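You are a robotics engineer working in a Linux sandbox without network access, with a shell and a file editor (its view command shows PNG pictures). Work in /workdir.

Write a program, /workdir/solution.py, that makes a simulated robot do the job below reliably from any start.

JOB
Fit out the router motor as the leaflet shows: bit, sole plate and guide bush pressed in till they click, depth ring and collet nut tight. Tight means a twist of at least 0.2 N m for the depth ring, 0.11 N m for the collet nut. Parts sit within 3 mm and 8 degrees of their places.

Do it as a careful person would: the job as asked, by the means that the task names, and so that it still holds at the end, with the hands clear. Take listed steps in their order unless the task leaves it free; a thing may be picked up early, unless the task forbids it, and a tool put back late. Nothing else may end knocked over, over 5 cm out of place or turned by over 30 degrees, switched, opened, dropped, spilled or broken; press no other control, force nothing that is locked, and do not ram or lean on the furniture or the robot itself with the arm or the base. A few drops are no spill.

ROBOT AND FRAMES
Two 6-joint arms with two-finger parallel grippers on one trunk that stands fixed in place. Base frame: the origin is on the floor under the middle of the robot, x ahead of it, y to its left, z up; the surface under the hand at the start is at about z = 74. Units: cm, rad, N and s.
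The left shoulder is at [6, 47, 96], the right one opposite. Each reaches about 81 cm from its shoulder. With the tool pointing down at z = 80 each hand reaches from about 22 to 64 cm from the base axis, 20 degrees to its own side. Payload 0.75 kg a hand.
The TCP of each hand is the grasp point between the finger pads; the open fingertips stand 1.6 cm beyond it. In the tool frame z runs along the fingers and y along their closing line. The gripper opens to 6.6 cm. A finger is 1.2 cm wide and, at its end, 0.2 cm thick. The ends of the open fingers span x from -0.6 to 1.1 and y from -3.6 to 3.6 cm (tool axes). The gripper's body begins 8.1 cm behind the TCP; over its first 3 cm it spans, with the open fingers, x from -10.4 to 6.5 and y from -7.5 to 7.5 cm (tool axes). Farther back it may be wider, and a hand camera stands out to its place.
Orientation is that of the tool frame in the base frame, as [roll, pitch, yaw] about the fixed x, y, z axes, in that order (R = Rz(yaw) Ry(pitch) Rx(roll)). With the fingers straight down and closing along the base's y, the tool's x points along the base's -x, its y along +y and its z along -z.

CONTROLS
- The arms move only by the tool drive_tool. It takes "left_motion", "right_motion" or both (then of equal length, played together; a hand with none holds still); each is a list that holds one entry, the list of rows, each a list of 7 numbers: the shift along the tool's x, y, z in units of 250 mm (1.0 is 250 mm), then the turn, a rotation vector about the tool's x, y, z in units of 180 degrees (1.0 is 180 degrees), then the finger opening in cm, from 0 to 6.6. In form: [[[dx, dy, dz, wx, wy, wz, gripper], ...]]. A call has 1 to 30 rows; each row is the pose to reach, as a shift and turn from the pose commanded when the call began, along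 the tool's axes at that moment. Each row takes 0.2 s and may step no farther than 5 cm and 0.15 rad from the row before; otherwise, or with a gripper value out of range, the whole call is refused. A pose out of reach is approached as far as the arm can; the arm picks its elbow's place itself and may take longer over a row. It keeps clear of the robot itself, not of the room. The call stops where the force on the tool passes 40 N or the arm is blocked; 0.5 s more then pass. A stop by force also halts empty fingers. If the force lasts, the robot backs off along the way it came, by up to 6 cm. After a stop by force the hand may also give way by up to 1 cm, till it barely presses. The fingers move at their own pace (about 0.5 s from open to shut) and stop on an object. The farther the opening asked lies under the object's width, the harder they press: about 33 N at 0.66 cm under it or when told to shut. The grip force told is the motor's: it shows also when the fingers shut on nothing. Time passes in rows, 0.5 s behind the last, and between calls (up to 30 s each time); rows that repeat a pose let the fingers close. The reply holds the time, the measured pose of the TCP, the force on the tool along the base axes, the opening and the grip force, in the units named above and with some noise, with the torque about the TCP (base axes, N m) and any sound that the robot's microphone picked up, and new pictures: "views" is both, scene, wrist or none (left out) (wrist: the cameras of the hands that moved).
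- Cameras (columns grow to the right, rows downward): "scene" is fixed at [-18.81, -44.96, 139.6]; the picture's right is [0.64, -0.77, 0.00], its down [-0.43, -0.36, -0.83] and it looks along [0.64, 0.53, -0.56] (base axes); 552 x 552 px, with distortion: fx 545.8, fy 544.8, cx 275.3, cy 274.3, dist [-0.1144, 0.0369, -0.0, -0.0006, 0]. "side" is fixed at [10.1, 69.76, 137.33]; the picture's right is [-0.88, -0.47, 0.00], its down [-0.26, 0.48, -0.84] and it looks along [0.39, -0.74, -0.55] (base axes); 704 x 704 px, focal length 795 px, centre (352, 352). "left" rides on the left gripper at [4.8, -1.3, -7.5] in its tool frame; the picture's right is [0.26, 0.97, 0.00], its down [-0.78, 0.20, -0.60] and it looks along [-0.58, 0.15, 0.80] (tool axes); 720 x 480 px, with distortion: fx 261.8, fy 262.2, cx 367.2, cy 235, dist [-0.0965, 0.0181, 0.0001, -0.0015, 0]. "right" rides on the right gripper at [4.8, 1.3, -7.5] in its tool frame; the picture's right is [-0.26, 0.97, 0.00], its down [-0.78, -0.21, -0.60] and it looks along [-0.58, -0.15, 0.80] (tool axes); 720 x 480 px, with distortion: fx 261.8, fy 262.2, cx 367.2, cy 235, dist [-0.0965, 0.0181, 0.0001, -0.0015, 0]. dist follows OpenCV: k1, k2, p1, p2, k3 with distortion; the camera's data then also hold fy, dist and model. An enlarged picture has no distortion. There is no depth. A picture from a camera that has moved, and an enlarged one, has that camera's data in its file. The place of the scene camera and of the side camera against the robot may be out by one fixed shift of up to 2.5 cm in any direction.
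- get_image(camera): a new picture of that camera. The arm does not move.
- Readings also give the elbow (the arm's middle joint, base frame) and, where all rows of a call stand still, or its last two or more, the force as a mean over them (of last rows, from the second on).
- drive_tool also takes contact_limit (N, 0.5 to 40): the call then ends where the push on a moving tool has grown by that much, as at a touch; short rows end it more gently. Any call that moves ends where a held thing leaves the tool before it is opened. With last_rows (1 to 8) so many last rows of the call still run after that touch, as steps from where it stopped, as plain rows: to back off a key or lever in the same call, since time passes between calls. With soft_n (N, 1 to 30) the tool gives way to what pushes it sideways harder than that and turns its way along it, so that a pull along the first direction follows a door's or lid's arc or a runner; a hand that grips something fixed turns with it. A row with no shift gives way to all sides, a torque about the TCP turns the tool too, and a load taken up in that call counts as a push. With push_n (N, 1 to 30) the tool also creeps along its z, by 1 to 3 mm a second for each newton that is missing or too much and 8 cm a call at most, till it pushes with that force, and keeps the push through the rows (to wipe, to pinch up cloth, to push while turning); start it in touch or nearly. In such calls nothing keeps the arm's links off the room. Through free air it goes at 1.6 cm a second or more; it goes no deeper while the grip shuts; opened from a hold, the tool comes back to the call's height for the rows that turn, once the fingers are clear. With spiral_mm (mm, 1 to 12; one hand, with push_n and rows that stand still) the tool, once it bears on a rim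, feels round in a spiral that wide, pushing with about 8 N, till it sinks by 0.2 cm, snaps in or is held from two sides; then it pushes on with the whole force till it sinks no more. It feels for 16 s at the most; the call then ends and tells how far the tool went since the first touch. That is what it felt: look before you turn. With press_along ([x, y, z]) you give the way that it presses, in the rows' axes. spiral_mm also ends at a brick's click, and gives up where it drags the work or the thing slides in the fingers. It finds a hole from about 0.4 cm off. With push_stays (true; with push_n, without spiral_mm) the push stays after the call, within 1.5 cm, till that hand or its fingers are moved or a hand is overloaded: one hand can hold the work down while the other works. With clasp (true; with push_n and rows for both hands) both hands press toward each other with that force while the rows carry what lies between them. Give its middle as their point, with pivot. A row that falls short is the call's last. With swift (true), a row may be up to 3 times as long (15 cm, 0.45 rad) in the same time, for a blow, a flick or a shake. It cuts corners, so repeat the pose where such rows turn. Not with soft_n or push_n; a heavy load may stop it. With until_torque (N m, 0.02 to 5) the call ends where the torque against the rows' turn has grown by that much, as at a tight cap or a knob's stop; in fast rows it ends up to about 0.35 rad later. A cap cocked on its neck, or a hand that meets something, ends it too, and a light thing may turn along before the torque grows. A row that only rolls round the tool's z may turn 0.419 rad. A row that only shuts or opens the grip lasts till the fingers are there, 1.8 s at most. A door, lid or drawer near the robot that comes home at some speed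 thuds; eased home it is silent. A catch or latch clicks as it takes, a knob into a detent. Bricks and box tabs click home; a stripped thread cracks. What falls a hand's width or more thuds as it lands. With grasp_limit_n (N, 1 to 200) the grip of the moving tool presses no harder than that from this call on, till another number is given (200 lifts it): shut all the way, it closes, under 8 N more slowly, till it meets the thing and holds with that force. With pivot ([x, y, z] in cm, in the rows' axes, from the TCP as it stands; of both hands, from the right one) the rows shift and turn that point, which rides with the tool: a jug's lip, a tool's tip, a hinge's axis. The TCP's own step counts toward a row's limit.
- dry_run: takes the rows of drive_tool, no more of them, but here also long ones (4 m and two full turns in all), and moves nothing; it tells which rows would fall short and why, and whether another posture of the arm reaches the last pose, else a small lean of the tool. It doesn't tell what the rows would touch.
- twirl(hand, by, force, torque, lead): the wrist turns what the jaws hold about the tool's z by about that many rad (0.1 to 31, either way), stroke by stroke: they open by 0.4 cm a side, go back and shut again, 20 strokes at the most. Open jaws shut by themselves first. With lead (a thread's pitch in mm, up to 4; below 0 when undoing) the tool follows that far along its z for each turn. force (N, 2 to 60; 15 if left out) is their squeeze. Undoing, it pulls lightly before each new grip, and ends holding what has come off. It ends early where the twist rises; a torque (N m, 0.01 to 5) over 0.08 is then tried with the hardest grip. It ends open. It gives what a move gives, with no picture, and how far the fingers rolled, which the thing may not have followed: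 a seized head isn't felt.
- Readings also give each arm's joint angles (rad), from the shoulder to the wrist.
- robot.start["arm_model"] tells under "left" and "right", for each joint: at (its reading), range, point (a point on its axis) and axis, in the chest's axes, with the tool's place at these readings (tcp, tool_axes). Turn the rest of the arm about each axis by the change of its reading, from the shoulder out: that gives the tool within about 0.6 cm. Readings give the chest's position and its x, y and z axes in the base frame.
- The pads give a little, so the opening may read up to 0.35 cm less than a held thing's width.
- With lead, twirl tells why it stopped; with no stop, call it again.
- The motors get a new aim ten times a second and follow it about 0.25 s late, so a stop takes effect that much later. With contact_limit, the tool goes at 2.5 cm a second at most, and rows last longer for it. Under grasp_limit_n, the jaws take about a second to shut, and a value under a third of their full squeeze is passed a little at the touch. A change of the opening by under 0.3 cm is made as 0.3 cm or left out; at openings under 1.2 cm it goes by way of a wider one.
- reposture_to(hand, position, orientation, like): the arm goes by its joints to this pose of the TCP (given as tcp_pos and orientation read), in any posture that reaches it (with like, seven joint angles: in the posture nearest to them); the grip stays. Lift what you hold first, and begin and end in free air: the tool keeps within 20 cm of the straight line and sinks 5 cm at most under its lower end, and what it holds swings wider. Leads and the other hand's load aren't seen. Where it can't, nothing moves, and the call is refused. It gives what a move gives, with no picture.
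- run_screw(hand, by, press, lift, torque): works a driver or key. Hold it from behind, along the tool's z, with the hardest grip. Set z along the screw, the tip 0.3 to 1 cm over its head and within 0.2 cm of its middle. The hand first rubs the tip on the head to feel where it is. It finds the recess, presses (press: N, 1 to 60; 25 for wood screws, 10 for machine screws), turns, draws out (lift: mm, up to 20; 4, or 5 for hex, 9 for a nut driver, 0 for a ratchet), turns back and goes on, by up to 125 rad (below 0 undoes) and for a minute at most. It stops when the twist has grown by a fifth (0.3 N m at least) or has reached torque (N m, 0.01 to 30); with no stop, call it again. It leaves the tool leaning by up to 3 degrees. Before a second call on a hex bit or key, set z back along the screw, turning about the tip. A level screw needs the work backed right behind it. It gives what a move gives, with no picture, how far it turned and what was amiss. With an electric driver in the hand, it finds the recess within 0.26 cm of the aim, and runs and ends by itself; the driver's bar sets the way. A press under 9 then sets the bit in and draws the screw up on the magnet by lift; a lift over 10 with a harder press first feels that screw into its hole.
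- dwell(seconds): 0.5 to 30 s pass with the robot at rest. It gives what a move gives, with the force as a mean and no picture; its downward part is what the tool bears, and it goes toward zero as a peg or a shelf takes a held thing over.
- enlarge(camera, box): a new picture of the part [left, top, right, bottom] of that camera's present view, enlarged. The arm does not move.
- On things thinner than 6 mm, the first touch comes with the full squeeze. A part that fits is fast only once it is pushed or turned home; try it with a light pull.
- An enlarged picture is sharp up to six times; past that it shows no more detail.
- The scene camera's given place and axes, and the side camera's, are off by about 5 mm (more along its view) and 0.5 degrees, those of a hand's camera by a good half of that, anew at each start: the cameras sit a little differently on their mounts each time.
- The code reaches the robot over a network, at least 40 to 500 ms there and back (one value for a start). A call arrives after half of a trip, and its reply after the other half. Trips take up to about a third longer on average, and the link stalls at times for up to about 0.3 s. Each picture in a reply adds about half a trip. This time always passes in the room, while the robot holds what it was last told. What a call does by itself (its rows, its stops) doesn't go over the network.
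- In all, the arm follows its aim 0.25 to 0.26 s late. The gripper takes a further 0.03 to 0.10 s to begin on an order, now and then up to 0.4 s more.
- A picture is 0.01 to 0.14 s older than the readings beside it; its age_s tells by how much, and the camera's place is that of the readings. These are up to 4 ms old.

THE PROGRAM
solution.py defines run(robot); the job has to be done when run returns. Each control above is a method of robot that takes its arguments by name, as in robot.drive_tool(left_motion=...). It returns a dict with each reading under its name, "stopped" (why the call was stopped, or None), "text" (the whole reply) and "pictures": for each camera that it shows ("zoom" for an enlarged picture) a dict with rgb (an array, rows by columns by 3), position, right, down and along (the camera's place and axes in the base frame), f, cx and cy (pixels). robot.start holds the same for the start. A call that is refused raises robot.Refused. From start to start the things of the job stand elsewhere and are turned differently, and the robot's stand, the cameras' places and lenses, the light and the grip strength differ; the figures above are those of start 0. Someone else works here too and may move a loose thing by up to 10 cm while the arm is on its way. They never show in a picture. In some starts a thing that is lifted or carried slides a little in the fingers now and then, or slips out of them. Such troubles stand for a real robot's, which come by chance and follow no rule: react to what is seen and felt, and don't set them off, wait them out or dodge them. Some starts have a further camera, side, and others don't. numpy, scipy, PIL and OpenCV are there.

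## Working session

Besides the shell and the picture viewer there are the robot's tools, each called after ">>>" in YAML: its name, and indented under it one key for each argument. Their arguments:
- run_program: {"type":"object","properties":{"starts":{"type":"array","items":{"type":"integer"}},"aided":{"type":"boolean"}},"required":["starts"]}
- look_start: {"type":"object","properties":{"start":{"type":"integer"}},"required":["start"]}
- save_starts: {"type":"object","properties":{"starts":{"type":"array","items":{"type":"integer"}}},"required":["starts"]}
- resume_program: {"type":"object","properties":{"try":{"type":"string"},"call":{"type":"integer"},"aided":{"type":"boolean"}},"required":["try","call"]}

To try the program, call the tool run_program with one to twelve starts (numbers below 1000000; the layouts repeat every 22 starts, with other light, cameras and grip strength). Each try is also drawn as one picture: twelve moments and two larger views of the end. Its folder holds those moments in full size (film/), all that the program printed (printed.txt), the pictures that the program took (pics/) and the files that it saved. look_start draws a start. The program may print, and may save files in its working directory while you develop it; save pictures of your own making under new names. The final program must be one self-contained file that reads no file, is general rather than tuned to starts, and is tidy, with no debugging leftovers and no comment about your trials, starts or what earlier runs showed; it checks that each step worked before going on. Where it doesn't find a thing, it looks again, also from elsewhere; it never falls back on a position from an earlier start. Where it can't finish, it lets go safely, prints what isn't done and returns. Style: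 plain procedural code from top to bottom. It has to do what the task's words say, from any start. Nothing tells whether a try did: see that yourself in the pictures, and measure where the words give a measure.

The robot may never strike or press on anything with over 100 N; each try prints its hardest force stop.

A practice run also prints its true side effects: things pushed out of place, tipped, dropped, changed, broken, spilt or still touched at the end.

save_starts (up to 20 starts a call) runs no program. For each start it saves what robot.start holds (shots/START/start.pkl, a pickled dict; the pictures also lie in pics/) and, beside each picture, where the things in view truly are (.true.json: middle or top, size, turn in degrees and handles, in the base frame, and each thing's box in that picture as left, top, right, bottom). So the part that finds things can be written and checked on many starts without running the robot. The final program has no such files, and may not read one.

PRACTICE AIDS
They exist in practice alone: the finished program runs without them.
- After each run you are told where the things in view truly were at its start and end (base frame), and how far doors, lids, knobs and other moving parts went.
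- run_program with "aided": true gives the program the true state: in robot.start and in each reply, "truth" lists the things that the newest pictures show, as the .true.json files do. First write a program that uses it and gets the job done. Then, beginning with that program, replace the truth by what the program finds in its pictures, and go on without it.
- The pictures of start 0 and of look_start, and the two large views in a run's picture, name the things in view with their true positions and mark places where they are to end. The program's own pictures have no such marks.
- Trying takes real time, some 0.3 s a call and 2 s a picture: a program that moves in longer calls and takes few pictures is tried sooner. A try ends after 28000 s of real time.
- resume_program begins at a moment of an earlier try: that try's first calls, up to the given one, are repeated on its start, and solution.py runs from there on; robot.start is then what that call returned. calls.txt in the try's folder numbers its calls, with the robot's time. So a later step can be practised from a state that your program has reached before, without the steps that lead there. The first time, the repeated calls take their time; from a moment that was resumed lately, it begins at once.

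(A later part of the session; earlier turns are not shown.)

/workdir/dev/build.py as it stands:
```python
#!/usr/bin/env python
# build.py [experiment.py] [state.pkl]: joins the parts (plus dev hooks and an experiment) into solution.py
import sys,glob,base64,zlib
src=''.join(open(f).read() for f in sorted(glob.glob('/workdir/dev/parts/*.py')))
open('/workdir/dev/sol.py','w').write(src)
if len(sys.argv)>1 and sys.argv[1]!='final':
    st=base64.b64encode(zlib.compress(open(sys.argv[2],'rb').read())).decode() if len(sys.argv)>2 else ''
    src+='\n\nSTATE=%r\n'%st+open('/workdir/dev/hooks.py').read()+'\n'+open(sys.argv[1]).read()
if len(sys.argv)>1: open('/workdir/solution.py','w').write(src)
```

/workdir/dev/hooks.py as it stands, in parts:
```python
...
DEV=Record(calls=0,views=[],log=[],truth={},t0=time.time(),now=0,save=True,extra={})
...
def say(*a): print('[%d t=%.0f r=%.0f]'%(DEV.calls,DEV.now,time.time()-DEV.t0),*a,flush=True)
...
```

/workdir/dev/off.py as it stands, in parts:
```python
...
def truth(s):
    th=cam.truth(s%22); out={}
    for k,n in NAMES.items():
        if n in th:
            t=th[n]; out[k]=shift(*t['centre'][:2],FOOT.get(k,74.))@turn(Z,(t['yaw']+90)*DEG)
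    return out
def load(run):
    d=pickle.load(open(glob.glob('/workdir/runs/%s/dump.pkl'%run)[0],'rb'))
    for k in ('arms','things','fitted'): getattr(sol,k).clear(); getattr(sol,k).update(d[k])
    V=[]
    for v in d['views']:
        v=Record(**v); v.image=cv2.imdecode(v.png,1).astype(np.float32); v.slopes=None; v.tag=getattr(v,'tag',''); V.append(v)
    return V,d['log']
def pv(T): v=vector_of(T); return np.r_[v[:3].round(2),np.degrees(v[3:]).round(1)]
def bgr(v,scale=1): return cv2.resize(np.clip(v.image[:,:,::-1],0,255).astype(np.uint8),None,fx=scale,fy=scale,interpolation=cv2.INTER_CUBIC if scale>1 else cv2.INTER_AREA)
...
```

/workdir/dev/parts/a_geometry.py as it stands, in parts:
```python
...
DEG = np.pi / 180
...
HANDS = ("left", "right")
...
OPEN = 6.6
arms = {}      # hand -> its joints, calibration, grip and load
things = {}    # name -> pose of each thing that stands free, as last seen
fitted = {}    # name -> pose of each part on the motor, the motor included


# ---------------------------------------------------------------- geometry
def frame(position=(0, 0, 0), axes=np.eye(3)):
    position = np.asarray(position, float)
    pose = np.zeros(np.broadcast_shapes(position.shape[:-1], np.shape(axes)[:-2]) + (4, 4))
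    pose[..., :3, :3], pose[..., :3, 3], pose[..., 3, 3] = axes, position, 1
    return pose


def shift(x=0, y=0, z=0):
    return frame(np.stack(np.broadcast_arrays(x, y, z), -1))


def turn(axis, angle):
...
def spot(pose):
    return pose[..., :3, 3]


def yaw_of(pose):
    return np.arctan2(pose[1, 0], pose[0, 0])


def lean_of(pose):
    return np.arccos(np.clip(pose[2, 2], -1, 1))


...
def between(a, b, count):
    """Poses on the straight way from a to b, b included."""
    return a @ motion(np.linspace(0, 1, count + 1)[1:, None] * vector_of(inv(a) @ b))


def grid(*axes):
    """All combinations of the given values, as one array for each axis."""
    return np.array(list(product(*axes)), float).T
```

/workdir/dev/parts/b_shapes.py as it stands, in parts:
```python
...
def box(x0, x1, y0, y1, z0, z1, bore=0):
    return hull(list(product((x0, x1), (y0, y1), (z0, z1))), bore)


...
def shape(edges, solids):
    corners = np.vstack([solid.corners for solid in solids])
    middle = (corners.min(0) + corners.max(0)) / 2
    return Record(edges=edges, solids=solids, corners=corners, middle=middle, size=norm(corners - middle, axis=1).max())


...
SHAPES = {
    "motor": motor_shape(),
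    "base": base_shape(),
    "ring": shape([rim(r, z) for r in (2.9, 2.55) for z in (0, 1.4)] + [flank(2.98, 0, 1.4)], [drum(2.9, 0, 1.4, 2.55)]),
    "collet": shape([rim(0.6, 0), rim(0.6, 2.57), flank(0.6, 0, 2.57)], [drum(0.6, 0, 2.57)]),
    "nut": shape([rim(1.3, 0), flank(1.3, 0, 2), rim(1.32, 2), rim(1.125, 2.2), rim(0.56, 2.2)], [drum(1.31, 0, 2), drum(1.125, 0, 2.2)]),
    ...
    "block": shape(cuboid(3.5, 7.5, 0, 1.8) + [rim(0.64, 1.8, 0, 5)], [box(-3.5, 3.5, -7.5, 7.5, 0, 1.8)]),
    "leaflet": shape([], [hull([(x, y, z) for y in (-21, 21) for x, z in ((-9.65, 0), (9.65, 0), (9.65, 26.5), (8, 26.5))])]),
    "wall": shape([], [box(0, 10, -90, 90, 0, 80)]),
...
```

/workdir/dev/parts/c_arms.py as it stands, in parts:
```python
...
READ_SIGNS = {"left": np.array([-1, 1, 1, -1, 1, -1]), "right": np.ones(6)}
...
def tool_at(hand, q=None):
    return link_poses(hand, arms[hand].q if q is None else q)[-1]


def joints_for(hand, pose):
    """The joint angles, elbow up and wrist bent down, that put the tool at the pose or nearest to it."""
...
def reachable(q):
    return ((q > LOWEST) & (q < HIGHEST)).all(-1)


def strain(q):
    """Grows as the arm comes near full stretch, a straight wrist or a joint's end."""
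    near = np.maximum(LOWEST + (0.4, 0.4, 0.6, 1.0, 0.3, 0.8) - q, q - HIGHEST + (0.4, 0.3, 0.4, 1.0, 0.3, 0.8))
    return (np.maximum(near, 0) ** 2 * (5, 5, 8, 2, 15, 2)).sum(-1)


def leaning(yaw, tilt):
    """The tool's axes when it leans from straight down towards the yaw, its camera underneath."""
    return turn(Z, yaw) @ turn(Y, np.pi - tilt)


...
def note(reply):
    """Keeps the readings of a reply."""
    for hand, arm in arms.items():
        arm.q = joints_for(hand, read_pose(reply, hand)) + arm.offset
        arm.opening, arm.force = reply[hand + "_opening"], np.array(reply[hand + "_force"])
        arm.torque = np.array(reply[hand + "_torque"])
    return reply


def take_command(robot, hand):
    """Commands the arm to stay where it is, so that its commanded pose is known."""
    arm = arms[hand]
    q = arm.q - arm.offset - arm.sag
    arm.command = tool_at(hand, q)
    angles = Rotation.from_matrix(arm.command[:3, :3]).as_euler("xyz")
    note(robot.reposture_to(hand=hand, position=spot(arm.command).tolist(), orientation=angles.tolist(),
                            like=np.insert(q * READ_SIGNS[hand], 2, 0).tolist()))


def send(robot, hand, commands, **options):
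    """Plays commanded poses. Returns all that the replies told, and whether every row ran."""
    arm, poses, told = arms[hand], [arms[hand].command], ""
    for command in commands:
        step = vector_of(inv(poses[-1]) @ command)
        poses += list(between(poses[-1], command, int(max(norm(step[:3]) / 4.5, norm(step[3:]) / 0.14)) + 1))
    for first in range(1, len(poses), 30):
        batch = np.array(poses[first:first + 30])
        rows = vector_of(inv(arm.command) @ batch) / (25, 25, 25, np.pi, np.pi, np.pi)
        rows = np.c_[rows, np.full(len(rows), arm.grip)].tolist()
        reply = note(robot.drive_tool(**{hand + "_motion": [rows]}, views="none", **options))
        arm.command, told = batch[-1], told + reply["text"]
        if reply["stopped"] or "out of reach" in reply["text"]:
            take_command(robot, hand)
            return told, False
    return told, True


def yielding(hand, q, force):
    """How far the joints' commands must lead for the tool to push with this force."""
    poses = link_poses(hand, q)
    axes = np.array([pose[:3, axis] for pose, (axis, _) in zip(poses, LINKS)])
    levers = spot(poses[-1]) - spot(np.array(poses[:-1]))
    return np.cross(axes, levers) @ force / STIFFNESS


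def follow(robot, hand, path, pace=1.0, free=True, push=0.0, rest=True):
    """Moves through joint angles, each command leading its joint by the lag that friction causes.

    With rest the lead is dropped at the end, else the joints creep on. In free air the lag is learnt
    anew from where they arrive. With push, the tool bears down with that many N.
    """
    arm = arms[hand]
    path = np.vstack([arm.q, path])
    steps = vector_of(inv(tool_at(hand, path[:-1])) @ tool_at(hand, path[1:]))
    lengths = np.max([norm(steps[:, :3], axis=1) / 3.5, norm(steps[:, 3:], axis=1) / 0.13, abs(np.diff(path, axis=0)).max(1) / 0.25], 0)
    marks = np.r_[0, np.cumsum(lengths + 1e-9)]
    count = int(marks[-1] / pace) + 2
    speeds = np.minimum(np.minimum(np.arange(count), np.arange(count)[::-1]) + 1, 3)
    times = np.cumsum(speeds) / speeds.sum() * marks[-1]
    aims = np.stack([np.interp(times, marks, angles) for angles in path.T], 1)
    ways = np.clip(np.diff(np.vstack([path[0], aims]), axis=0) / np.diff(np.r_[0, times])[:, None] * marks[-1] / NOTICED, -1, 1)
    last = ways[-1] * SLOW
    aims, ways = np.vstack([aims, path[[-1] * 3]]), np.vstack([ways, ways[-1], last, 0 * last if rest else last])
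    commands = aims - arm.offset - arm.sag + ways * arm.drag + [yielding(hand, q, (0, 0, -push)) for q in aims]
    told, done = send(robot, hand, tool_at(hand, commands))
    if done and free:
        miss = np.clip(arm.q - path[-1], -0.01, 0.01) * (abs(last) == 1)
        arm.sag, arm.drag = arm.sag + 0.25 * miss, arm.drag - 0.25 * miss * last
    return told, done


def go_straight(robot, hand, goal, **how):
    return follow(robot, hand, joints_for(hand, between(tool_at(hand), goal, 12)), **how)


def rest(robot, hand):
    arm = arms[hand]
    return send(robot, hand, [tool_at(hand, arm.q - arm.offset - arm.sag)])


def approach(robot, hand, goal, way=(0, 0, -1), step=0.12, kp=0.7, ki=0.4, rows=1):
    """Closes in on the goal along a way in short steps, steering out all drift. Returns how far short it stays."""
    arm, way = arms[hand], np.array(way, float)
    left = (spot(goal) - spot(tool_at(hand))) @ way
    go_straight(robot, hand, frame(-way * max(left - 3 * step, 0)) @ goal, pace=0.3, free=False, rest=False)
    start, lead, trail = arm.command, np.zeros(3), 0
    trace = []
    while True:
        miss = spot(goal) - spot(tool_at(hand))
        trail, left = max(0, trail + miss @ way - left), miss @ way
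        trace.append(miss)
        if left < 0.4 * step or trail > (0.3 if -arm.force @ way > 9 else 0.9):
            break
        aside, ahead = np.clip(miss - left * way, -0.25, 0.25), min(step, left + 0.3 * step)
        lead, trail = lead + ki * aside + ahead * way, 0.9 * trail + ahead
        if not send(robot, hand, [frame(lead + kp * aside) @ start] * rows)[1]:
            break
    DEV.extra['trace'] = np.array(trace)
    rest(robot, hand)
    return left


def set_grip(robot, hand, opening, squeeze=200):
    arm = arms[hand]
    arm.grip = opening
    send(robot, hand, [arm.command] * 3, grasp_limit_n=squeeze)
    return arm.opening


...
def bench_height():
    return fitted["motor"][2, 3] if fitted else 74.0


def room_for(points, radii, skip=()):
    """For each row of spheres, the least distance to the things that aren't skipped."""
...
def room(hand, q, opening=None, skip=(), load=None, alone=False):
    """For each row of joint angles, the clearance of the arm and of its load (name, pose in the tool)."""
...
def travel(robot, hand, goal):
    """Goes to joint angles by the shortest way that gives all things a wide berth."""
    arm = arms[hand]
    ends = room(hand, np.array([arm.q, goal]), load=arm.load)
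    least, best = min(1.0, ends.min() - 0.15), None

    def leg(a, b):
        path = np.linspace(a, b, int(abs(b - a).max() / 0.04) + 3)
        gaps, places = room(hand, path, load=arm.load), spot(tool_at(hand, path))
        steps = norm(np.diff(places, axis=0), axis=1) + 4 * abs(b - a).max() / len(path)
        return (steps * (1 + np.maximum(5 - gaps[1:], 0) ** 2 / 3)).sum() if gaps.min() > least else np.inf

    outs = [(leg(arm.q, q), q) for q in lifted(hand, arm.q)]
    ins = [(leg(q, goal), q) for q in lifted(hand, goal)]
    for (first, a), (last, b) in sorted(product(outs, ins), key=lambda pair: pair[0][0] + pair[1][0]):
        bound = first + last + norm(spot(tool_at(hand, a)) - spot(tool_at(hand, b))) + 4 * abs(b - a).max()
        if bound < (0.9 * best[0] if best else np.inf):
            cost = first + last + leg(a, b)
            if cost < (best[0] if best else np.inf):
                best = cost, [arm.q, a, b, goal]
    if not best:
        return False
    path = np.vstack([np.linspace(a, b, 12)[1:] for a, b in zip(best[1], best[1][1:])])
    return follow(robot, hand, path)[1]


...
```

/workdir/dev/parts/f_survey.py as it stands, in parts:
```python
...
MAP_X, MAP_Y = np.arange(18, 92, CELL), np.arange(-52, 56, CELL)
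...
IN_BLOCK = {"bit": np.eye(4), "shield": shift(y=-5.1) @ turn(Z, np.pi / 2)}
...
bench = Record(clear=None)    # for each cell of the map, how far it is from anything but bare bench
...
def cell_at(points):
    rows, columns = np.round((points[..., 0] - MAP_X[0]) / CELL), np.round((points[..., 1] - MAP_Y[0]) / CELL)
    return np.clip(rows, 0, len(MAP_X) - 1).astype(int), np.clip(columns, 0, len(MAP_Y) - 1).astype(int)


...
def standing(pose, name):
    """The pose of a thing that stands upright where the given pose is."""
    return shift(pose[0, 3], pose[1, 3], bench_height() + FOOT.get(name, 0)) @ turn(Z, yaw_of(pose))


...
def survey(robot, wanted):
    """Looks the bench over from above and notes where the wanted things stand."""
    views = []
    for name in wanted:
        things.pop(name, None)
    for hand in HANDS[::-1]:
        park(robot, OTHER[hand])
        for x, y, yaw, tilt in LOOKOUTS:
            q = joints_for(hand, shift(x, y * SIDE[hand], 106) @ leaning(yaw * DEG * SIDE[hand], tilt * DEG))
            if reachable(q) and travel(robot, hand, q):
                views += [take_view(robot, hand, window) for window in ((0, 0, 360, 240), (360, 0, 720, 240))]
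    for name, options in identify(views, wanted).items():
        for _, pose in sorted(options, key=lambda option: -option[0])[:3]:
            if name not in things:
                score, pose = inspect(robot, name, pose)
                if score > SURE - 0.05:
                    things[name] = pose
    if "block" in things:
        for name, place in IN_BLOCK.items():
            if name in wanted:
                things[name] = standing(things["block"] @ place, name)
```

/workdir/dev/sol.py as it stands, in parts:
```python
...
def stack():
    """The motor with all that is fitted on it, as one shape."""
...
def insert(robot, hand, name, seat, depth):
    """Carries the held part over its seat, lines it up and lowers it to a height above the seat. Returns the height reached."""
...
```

```bash
cd /workdir/dev && cp -r parts /workdir/tmp/parts_v1 && python - <<'E'
p='parts/a_geometry.py'; s=open(p).read()
s=s.replace('''fitted = {}    # name -> pose of each part on the motor, the motor included
''','''fitted = {}    # name -> pose of each part on the motor, the motor included
clicks = []    # the times at which a snap was heard
''')
open(p,'w').write(s)

p='parts/b_shapes.py'; s=open(p).read()
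s=s.replace('''    "leaflet": shape(''','''    "rest": shape([], [box(-3.5, 3.5, -3.5, 3.5, 0, 1.35)]),
    "leaflet": shape(''')
open(p,'w').write(s)

p='parts/c_arms.py'; s=open(p).read()
s=s.replace('''        arm.torque = np.array(reply[hand + "_torque"])
    return reply''','''        arm.torque = np.array(reply[hand + "_torque"])
    if "snap" in reply["text"] or "click" in reply["text"]:
        clicks.append(reply["time"])
    return reply''')
s=s.replace('''    note(robot.reposture_to(hand=hand, position=spot(arm.command).tolist(), orientation=angles.tolist(),
                            like=np.insert(q * READ_SIGNS[hand], 2, 0).tolist()))
''','''    try:
        note(robot.reposture_to(hand=hand, position=spot(arm.command).tolist(), orientation=angles.tolist(),
                                like=np.insert(q * READ_SIGNS[hand], 2, 0).tolist()))
    except robot.Refused:
        arm.command = tool_at(hand, arm.q - arm.offset)
''')
s=s.replace('''    """Plays commanded poses. Returns all that the replies told, and whether every row ran."""
    arm, poses, told = arms[hand], [arms[hand].command], ""''','''    """Plays commanded poses. Returns whether every row ran."""
    arm, poses = arms[hand], [arms[hand].command]''')
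s=s.replace('''        arm.command, told = batch[-1], told + reply["text"]''','''        arm.command = batch[-1]''')
s=s.replace("            return told, False\n    return told, True","            return False\n    return True")
s=s.replace("def follow(robot, hand, path, pace=1.0, free=True, push=0.0, rest=True):","def follow(robot, hand, path, pace=1.0, free=True, rest=True):")
s=s.replace("    anew from where they arrive. With push, the tool bears down with that many N.","    anew from where they arrive.")
s=s.replace('''    commands = aims - arm.offset - arm.sag + ways * arm.drag + [yielding(hand, q, (0, 0, -push)) for q in aims]
    told, done = send(robot, hand, tool_at(hand, commands))''','''    done = send(robot, hand, tool_at(hand, aims - arm.offset - arm.sag + ways * arm.drag))''')
s=s.replace("    return told, done\n","    return done\n")
a=s.index("def approach("); b=s.index("def set_grip(")
s=s[:a]+'''def approach(robot, hand, goal, way=(0, 0, -1), step=0.13):
    """Closes in on the goal along a way in short steps, steering out all drift. Returns how far short it stays."""
    arm, way = arms[hand], np.array(way, float)
    left = (spot(goal) - spot(tool_at(hand))) @ way
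    moving = go_straight(robot, hand, frame(-way * max(left - 0.35, 0)) @ goal, pace=0.3, free=False, rest=False)
    start, lead, trail = arm.command, np.zeros(3), 0
    DEV.extra['trace'] = []  #DEV
    for _ in range(60):
        miss = spot(goal) - spot(tool_at(hand))
        trail, left = max(0, trail + miss @ way - left), miss @ way
        DEV.extra['trace'].append(miss)  #DEV
        if not moving or left < 0.06 or trail > (0.3 if -arm.force @ way > 9 else 0.9):
            break
        aside = np.clip(miss - left * way, -0.25, 0.25)
        ahead = min(step if norm(aside) < 0.1 else step / 2, max(0.6 * left, 0.08))
        lead, trail = lead + 0.4 * aside + ahead * way, 0.9 * trail + ahead
        moving = send(robot, hand, [frame(lead + 0.7 * aside) @ start])
    rest(robot, hand)
    return left


def bear_down(robot, hand, most):
    """Pushes straight down, harder and harder, till something snaps. Returns whether it did."""
    arm, start, heard = arms[hand], tool_at(hand), len(clicks)
    push = np.zeros(3)
    for force in np.r_[np.arange(4, most, 2.5), most, most]:
        push += 0.5 * ((0, 0, force) - arm.force)
        sunk = start[2, 3] - tool_at(hand)[2, 3]
        q = joints_for(hand, shift(z=-sunk) @ start)
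        if len(clicks) > heard or sunk > 0.9 or not send(robot, hand, [tool_at(hand, q - arm.offset - arm.sag - yielding(hand, q, push))] * 2):
            break
    say('pressed', force, arm.force, 'sunk %.2f' % sunk)  #DEV
    rest(robot, hand)
    return len(clicks) > heard


'''+s[b:]
s=s.replace('''def set_grip(robot, hand, opening, squeeze=200):
    arm = arms[hand]
    arm.grip = opening
    send(robot, hand, [arm.command] * 3, grasp_limit_n=squeeze)''','''def set_grip(robot, hand, opening):
    arm = arms[hand]
    arm.grip = opening
    send(robot, hand, [arm.command] * 3)''')
s=s.replace("def send(robot, hand, commands, **options):","def send(robot, hand, commands):").replace(', views="none", **options))',', views="none"))')
s=s.replace("    return follow(robot, hand, path)[1]","    return follow(robot, hand, path)")
s=s.replace("    if not best:\n        return False","    if not best:\n        say('NO WAY', hand, ends)  #DEV\n        return False")
open(p,'w').write(s)

p='parts/f_survey.py'; s=open(p).read()
s=s.replace('''    if "block" in things:
        for name, place''','''    if "sole" in things and "rest" not in things:
        things["rest"] = standing(things["sole"], "rest")
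    if "block" in things:
        for name, place''')
open(p,'w').write(s)
E
cat > parts/g_plan.py <<'E'


# ---------------------------------------------------------------- choosing grips
# The motor is beyond the reach of an upright hand, so each part is taken with the lean that its seat needs.

def touches(height, tilts, headings=(0,), pasts=(0,), creep=0.0):
    """Tool poses in a part's frame, with the fingertips' lower corner at the height and so far past the middle."""
    heading, past, tilt = grid(headings, pasts, tilts)
    return turn(Z, heading * DEG) @ shift(past + creep * (tilt - 30), 0, height) @ leaning(0, tilt * DEG) @ shift(-0.75, 0, -1.6)


def grips(height, tilts, headings=(0,), pasts=(0,)):
    """Like touches, but with the middle of the pads on the part at every tilt."""
    return touches(height, tilts, headings, pasts, 0.018)


ROUND = turn(Z, np.arange(0, 360, 10) * DEG)
TILTS = (10, 20, 30, 35, 40, 45, 50, 55, 60)
# on: what a part sits on; seat: where; alike: the least turn in degrees that leaves it looking the same.
# Heights above the seat: hover, to pass over the rest; entry, where it may first catch; loose, where it is let go.
PARTS = {
    "ring": Record(on="motor", seat=(0, 0, 8.57), alike=10, width=5.9, hover=9.3, entry=5.47, loose=0.65, grips=grips(0.35, TILTS)),
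    "collet": Record(on="motor", seat=(0, 0, 14.86), alike=10, width=1.2, hover=3.2, entry=1.79, loose=0.55, grips=grips(1.65, TILTS)),
    "nut": Record(on="motor", seat=(0, 0, 15.63), alike=10, width=2.65, hover=3.2, entry=1.6, loose=0.45, grips=grips(0.7, TILTS)),
    "bit": Record(on="motor", seat=(0, 0, 14.8), alike=10, width=1.0, hover=4.4, entry=2.85, loose=0.6, grips=grips(4.7, TILTS + (65, 70))),
    "base": Record(on="motor", seat=(0, 0, 9.92), alike=360, width=5.85, hover=12.5, entry=4.12, loose=0.15,
                   grips=np.vstack([grips(4.2, range(58, 75, 4), (0, 180)), grips(3.3, range(35, 71, 5), (90, -90))])),
    "shield": Record(on="base", seat=(-2.475, 0, 4.13), alike=180, width=0.3, hover=6.4, entry=4.94, loose=0.7,
                     grips=grips(3.8, TILTS + (65, 70), (90,), (0, -1.3))),
    "sole": Record(on="base", seat=(0, 0, 9.05), alike=180, width=5.82, hover=3.2, entry=0.55, loose=0.2,
                   grips=touches(0.25, TILTS, (90,), (0, -1.5))),
    "bush": Record(on="sole", seat=(0, 0, 0.27), alike=10, width=1.7, hover=3.2, entry=1.95, loose=0.25, grips=grips(0.75, TILTS)),
}
SCREWED = {    # the thread's pitch, the twist (N m) that shows it has come home, and the grips for turning
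    "ring": Record(pitch=0.3, twist=0.5, grips=grips(0.3, range(30, 61, 5), pasts=(0.35,))),
    "nut": Record(pitch=0.125, twist=0.4, grips=grips(0.5, range(30, 61, 5), pasts=(0.35,)))}
PRESSED = {    # the height of the face that is pressed, and the opening of the fingers for it
    "bit": Record(face=6.4, opening=0.0), "sole": Record(face=0.77, opening=3.6), "bush": Record(face=0.39, opening=2.05)}
AT_BENCH = ((0, 0), (0, 2.5), (0, 6), (3, 0))    # how far up and how far back the tool goes from a grip on the bench


def seat_of(name):
    return fitted[PARTS[name].on] @ frame(PARTS[name].seat)


def gape(name):
    return min(OPEN, PARTS[name].width + 1.6)


def effort(hand, tools, ways, opening, name):
    """What it costs to work on the named part from each tool pose: strain and nearness. Infinite if it can't be done."""
    q = joints_for(hand, np.stack([shift(z=up) @ tools @ shift(z=-back) for up, back in ways], -3))
    costs = np.where(reachable(q).all(-1), strain(q).mean(-1), np.inf)
    good = np.isfinite(costs)
    if good.any():
        gaps = room(hand, q[good].reshape(-1, 6), opening, (name,), alone=True).reshape(good.sum(), -1).min(1)
        costs[good] += np.where(gaps > 0.1, 2 * np.maximum(1.2 - gaps, 0) ** 2, np.inf)
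    return costs


def best_turns(hand, name, pose, holds, ways, opening):
    """For each way to hold the part at the pose, the least effort, and the pose turned to suit it."""
    poses = pose @ ROUND[::PARTS[name].alike // 10]
    costs = effort(hand, poses[:, None] @ holds, ways, opening, name)
    return costs.min(0), poses[costs.argmin(0)]


def picking(hand, name):
    return best_turns(hand, name, things[name], PARTS[name].grips, AT_BENCH, gape(name))


def fitting(hand, name, holds):
    part = PARTS[name]
    costs, seats = best_turns(hand, name, seat_of(name), holds, ((part.loose, 0), (part.hover, 0), (part.loose, 3)), part.width + 0.3)
    off_centre = norm((holds @ shift(0.75, 0, 1.6))[:, :2, 3], axis=1)
    upright = np.maximum(-holds[:, 2, 2] - np.cos(35 * DEG), 0)
    return costs + 0.5 * np.maximum(off_centre - 0.6, 0) + 4 * upright, seats


def free_places(name):
    """Places on the bench with room for the part and the hand, the handiest first."""
    places = shift(*grid(np.arange(30, 60, 2.0), np.arange(-36, 40, 2.0)), bench_height())
    gaps = np.minimum(bench.clear[cell_at(spot(places))], room_for(spot(places)[:, None] + (0, 0, 0.5), 0.0, (name,)))
    gaps -= norm(SHAPES[name].corners[:, :2], axis=1).max()
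    costs = np.where(gaps > 1, np.hypot(places[:, 0, 3] - 42, abs(places[:, 1, 3]) - 18) - 3 * np.minimum(gaps, 4), np.inf)
    chosen = []
    while len(chosen) < 10 and np.isfinite(costs.min()):
        chosen.append(places[costs.argmin()])
        costs[norm(spot(places) - spot(chosen[-1]), axis=1) < 7] = np.inf
    return chosen


def best_place(name, holds):
    """Where to set a part down so that it can be taken anew for fitting.

    Holds gives, for each hand, the ways to hold it and their costs. Returns cost, hand, index of the hold and pose.
    """
    part, best = PARTS[name], (np.inf, None, None, None)
    later = {hand: fitting(hand, name, part.grips)[0] for hand in HANDS}
    for place in free_places(name):
        poses = place @ ROUND
        onward = np.min([later[hand] + effort(hand, poses[:, None] @ part.grips, AT_BENCH, gape(name), name) for hand in HANDS], (0, 2))
        onward = np.tile(onward.reshape(-1, part.alike // 10).min(0), 360 // part.alike)
        for hand, (ways, costs) in holds.items():
            totals = costs + effort(hand, poses[:, None] @ ways, AT_BENCH, gape(name), name) + np.minimum(onward, 50)[:, None]
            turned, hold = np.unravel_index(totals.argmin(), totals.shape)
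            if totals[turned, hold] < best[0]:
                best = totals[turned, hold], hand, hold, poses[turned]
        if best[0] < min(costs.min() for _, costs in holds.values()) + min(costs.min() for costs in later.values()) + 0.7:
            break
    return best


def plan(name):
    """Chooses hand and grip for a part. Where no grip serves both bench and motor, also a place to set it down in between."""
    part, picks = PARTS[name], {hand: picking(hand, name) for hand in HANDS}
    totals = {hand: picks[hand][0] + fitting(hand, name, part.grips)[0] for hand in HANDS}
    hand = min(HANDS, key=lambda hand: totals[hand].min())
    cost, hold, place = totals[hand].min(), totals[hand].argmin(), None
    if cost > 4 and name not in IN_BLOCK:
        detour = best_place(name, {hand: (part.grips, picks[hand][0] + 2) for hand in HANDS})
        if detour[0] < cost:
            cost, hand, hold, place = detour
    return Record(cost=cost, hand=hand, grip=part.grips[hold], pose=picks[hand][1][hold], place=place) if np.isfinite(cost) else None
E
cat > t3.py <<'E'
from off import *
import time
load('010_start7')
J=pickle.load(open('/workdir/tmp/jigs.pkl','rb'))
def setup(s):
    things.clear(); fitted.clear(); things.update(truth(s))
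    fitted['motor']=shift(J[s][0]-.3,J[s][1],74)
    things.setdefault('leaflet',fitted['motor']@shift(18,0))
    things['wall']=shift(things['leaflet'][0,3]+11,0,74)
    things['rest']=standing(things['sole'],'rest')
    bench.clear=np.minimum(np.maximum(MAP_X-(J[s][0]-22),0),9)[:,None]+0*MAP_Y
def d(p): return '%s%2.0f/%.1f'%(p.hand[0],np.degrees(np.pi-lean_of(p.grip)),p.cost)
if __name__=='__main__':
  for s in (map(int,sys.argv[1:]) if sys.argv[1:] else range(22)):
    setup(s); out=''; t=time.time()
    for name in PARTS:
        p=plan(name); out+=' %s:'%name
        if p and p.place is not None:
            out+=d(p)+'>(%.0f,%.0f,%.0f)>'%(*spot(p.place)[:2],np.degrees(yaw_of(p.place))); things[name]=p.place; p=plan(name)
        out+=d(p) if p else '------'
        fitted[name]=seat_of(name); del things[name]
    print('%2d'%s,out,'%.0fs'%(time.time()-t),flush=True)
E
sed -i 's/^def pv(T)/sol.say=lambda *a:None\ndef pv(T)/' off.py; python build.py; python t3.py
```

```text
 0  ring:l50/0.6 collet:r35/1.2 nut:l45/0.7 bit:r35/0.0 base:l45/1.3 shield:r35/0.3 sole:l40/2.3 bush:r35/1.2 1s
 1  ring:r45/0.6 collet:l50/1.1 nut:r50/0.7 bit:r50/0.0 base:l35/0.8 shield:r45/1.0 sole:l45/2.2 bush:r50/0.9 1s
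 2  ring:l45/0.6 collet:l50/1.1 nut:r45/0.6 bit:r35/0.0 base:l58/2.0 shield:r35/0.3 sole:l40/2.2 bush:l45/0.9 1s
 3  ring:l45/0.6 collet:r35/1.3 nut:r50/0.6 bit:r35/0.0 base:l58/0.8 shield:r30/0.7 sole:l45/2.3 bush:r35/1.0 1s
 4  ring:r50/0.5 collet:l50/1.1 nut:l50/0.7 bit:r35/0.0 base:l35/1.1 shield:r35/0.3 sole:l35/2.2 bush:r35/1.1 1s
 5  ring:l35/0.7 collet:l20/1.9 nut:r45/0.7 bit:r50/0.0 base:l58/0.8 shield:r45/1.3 sole:l40/2.2 bush:l40/0.9 1s
 6  ring:l35/0.7 collet:l55/1.1 nut:r35/0.9 bit:r35/0.0 base:r58/3.2>(38,18,-140)>l58/0.9 shield:r35/0.3 sole:l45/2.3 bush:r35/1.2 2s
 7  ring:l40/0.6 collet:r55/1.3 nut:l55/0.7 bit:r65/0.1 base:l35/2.8>(42,20,-40)>l50/0.8 shield:r60/3.1 sole:l45/2.2 bush:l45/0.9 2s
 8  ring:l35/0.7 collet:l40/1.1 nut:r50/0.6 bit:r50/0.0 base:l58/0.7 shield:r40/0.8 sole:l35/2.3 bush:l45/0.9 1s
 9  ring:l35/0.6 collet:r35/1.4 nut:r50/0.6 bit:r35/0.0 base:l45/0.6 shield:r35/1.1 sole:l30/4.0 bush:r35/1.0 1s
10  ring:l35/0.6 collet:l40/1.1 nut:l45/0.6 bit:r50/0.0 base:r65/0.8 shield:r55/1.4 sole:l55/2.4 bush:r45/1.0 1s
11  ring:l40/0.6 collet:r35/1.3 nut:l50/0.6 bit:r35/0.0 base:l60/0.7 shield:r35/0.3 sole:l45/2.2 bush:r35/1.0 1s
12  ring:l50/0.6 collet:r55/1.3 nut:l50/0.6 bit:r60/0.1 base:l65/2.1 shield:------ sole:l10/6.6>(54,18,-70)>l55/2.7 bush:r55/1.1 3s
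13  ring:l40/0.6 collet:------ nut:r50/0.6 bit:r50/0.0 base:l58/0.8 shield:r50/2.0 sole:l45/2.8 bush:r50/1.2 3s
14  ring:l30/1.0 collet:l50/1.1 nut:r50/0.6 bit:r40/0.0 base:l35/0.6 shield:r30/1.6 sole:l35/2.3 bush:l55/1.0 1s
15  ring:l35/0.7 collet:l40/1.2 nut:l40/0.7 bit:r45/0.0 base:l35/1.7 shield:r40/0.9 sole:l35/2.2 bush:l45/0.9 1s
16  ring:l35/0.6 collet:r35/1.2 nut:r35/0.7 bit:r35/0.0 base:l45/0.6 shield:r35/0.3 sole:l45/2.2 bush:r40/0.9 1s
17  ring:l35/0.6 collet:l45/1.1 nut:r35/0.8 bit:r35/0.0 base:l35/2.7>(42,18,-40)>l50/0.7 shield:r30/1.1 sole:l50/2.2 bush:r35/1.2 1s
18  ring:l35/0.6 collet:l50/1.1 nut:l50/0.6 bit:r50/0.0 base:l35/2.7>(42,20,140)>l40/0.7 shield:r40/1.0 sole:l35/2.4 bush:r45/0.9 2s
19  ring:l50/0.6 collet:r35/1.3 nut:l45/0.7 bit:r35/0.0 base:l50/0.9 shield:r30/1.0 sole:l50/2.2 bush:r45/0.9 1s
20  ring:r45/0.6 collet:r55/1.3 nut:l50/0.6 bit:r45/0.0 base:l62/0.8 shield:r45/1.1 sole:l55/2.6 bush:r40/1.0 1s
21  ring:r50/0.5 collet:r35/1.4 nut:r35/0.8 bit:r35/0.0 base:l40/3.1>(42,18,140)>l65/1.0 shield:r30/0.8 sole:l60/2.4 bush:r45/0.9 1s
```

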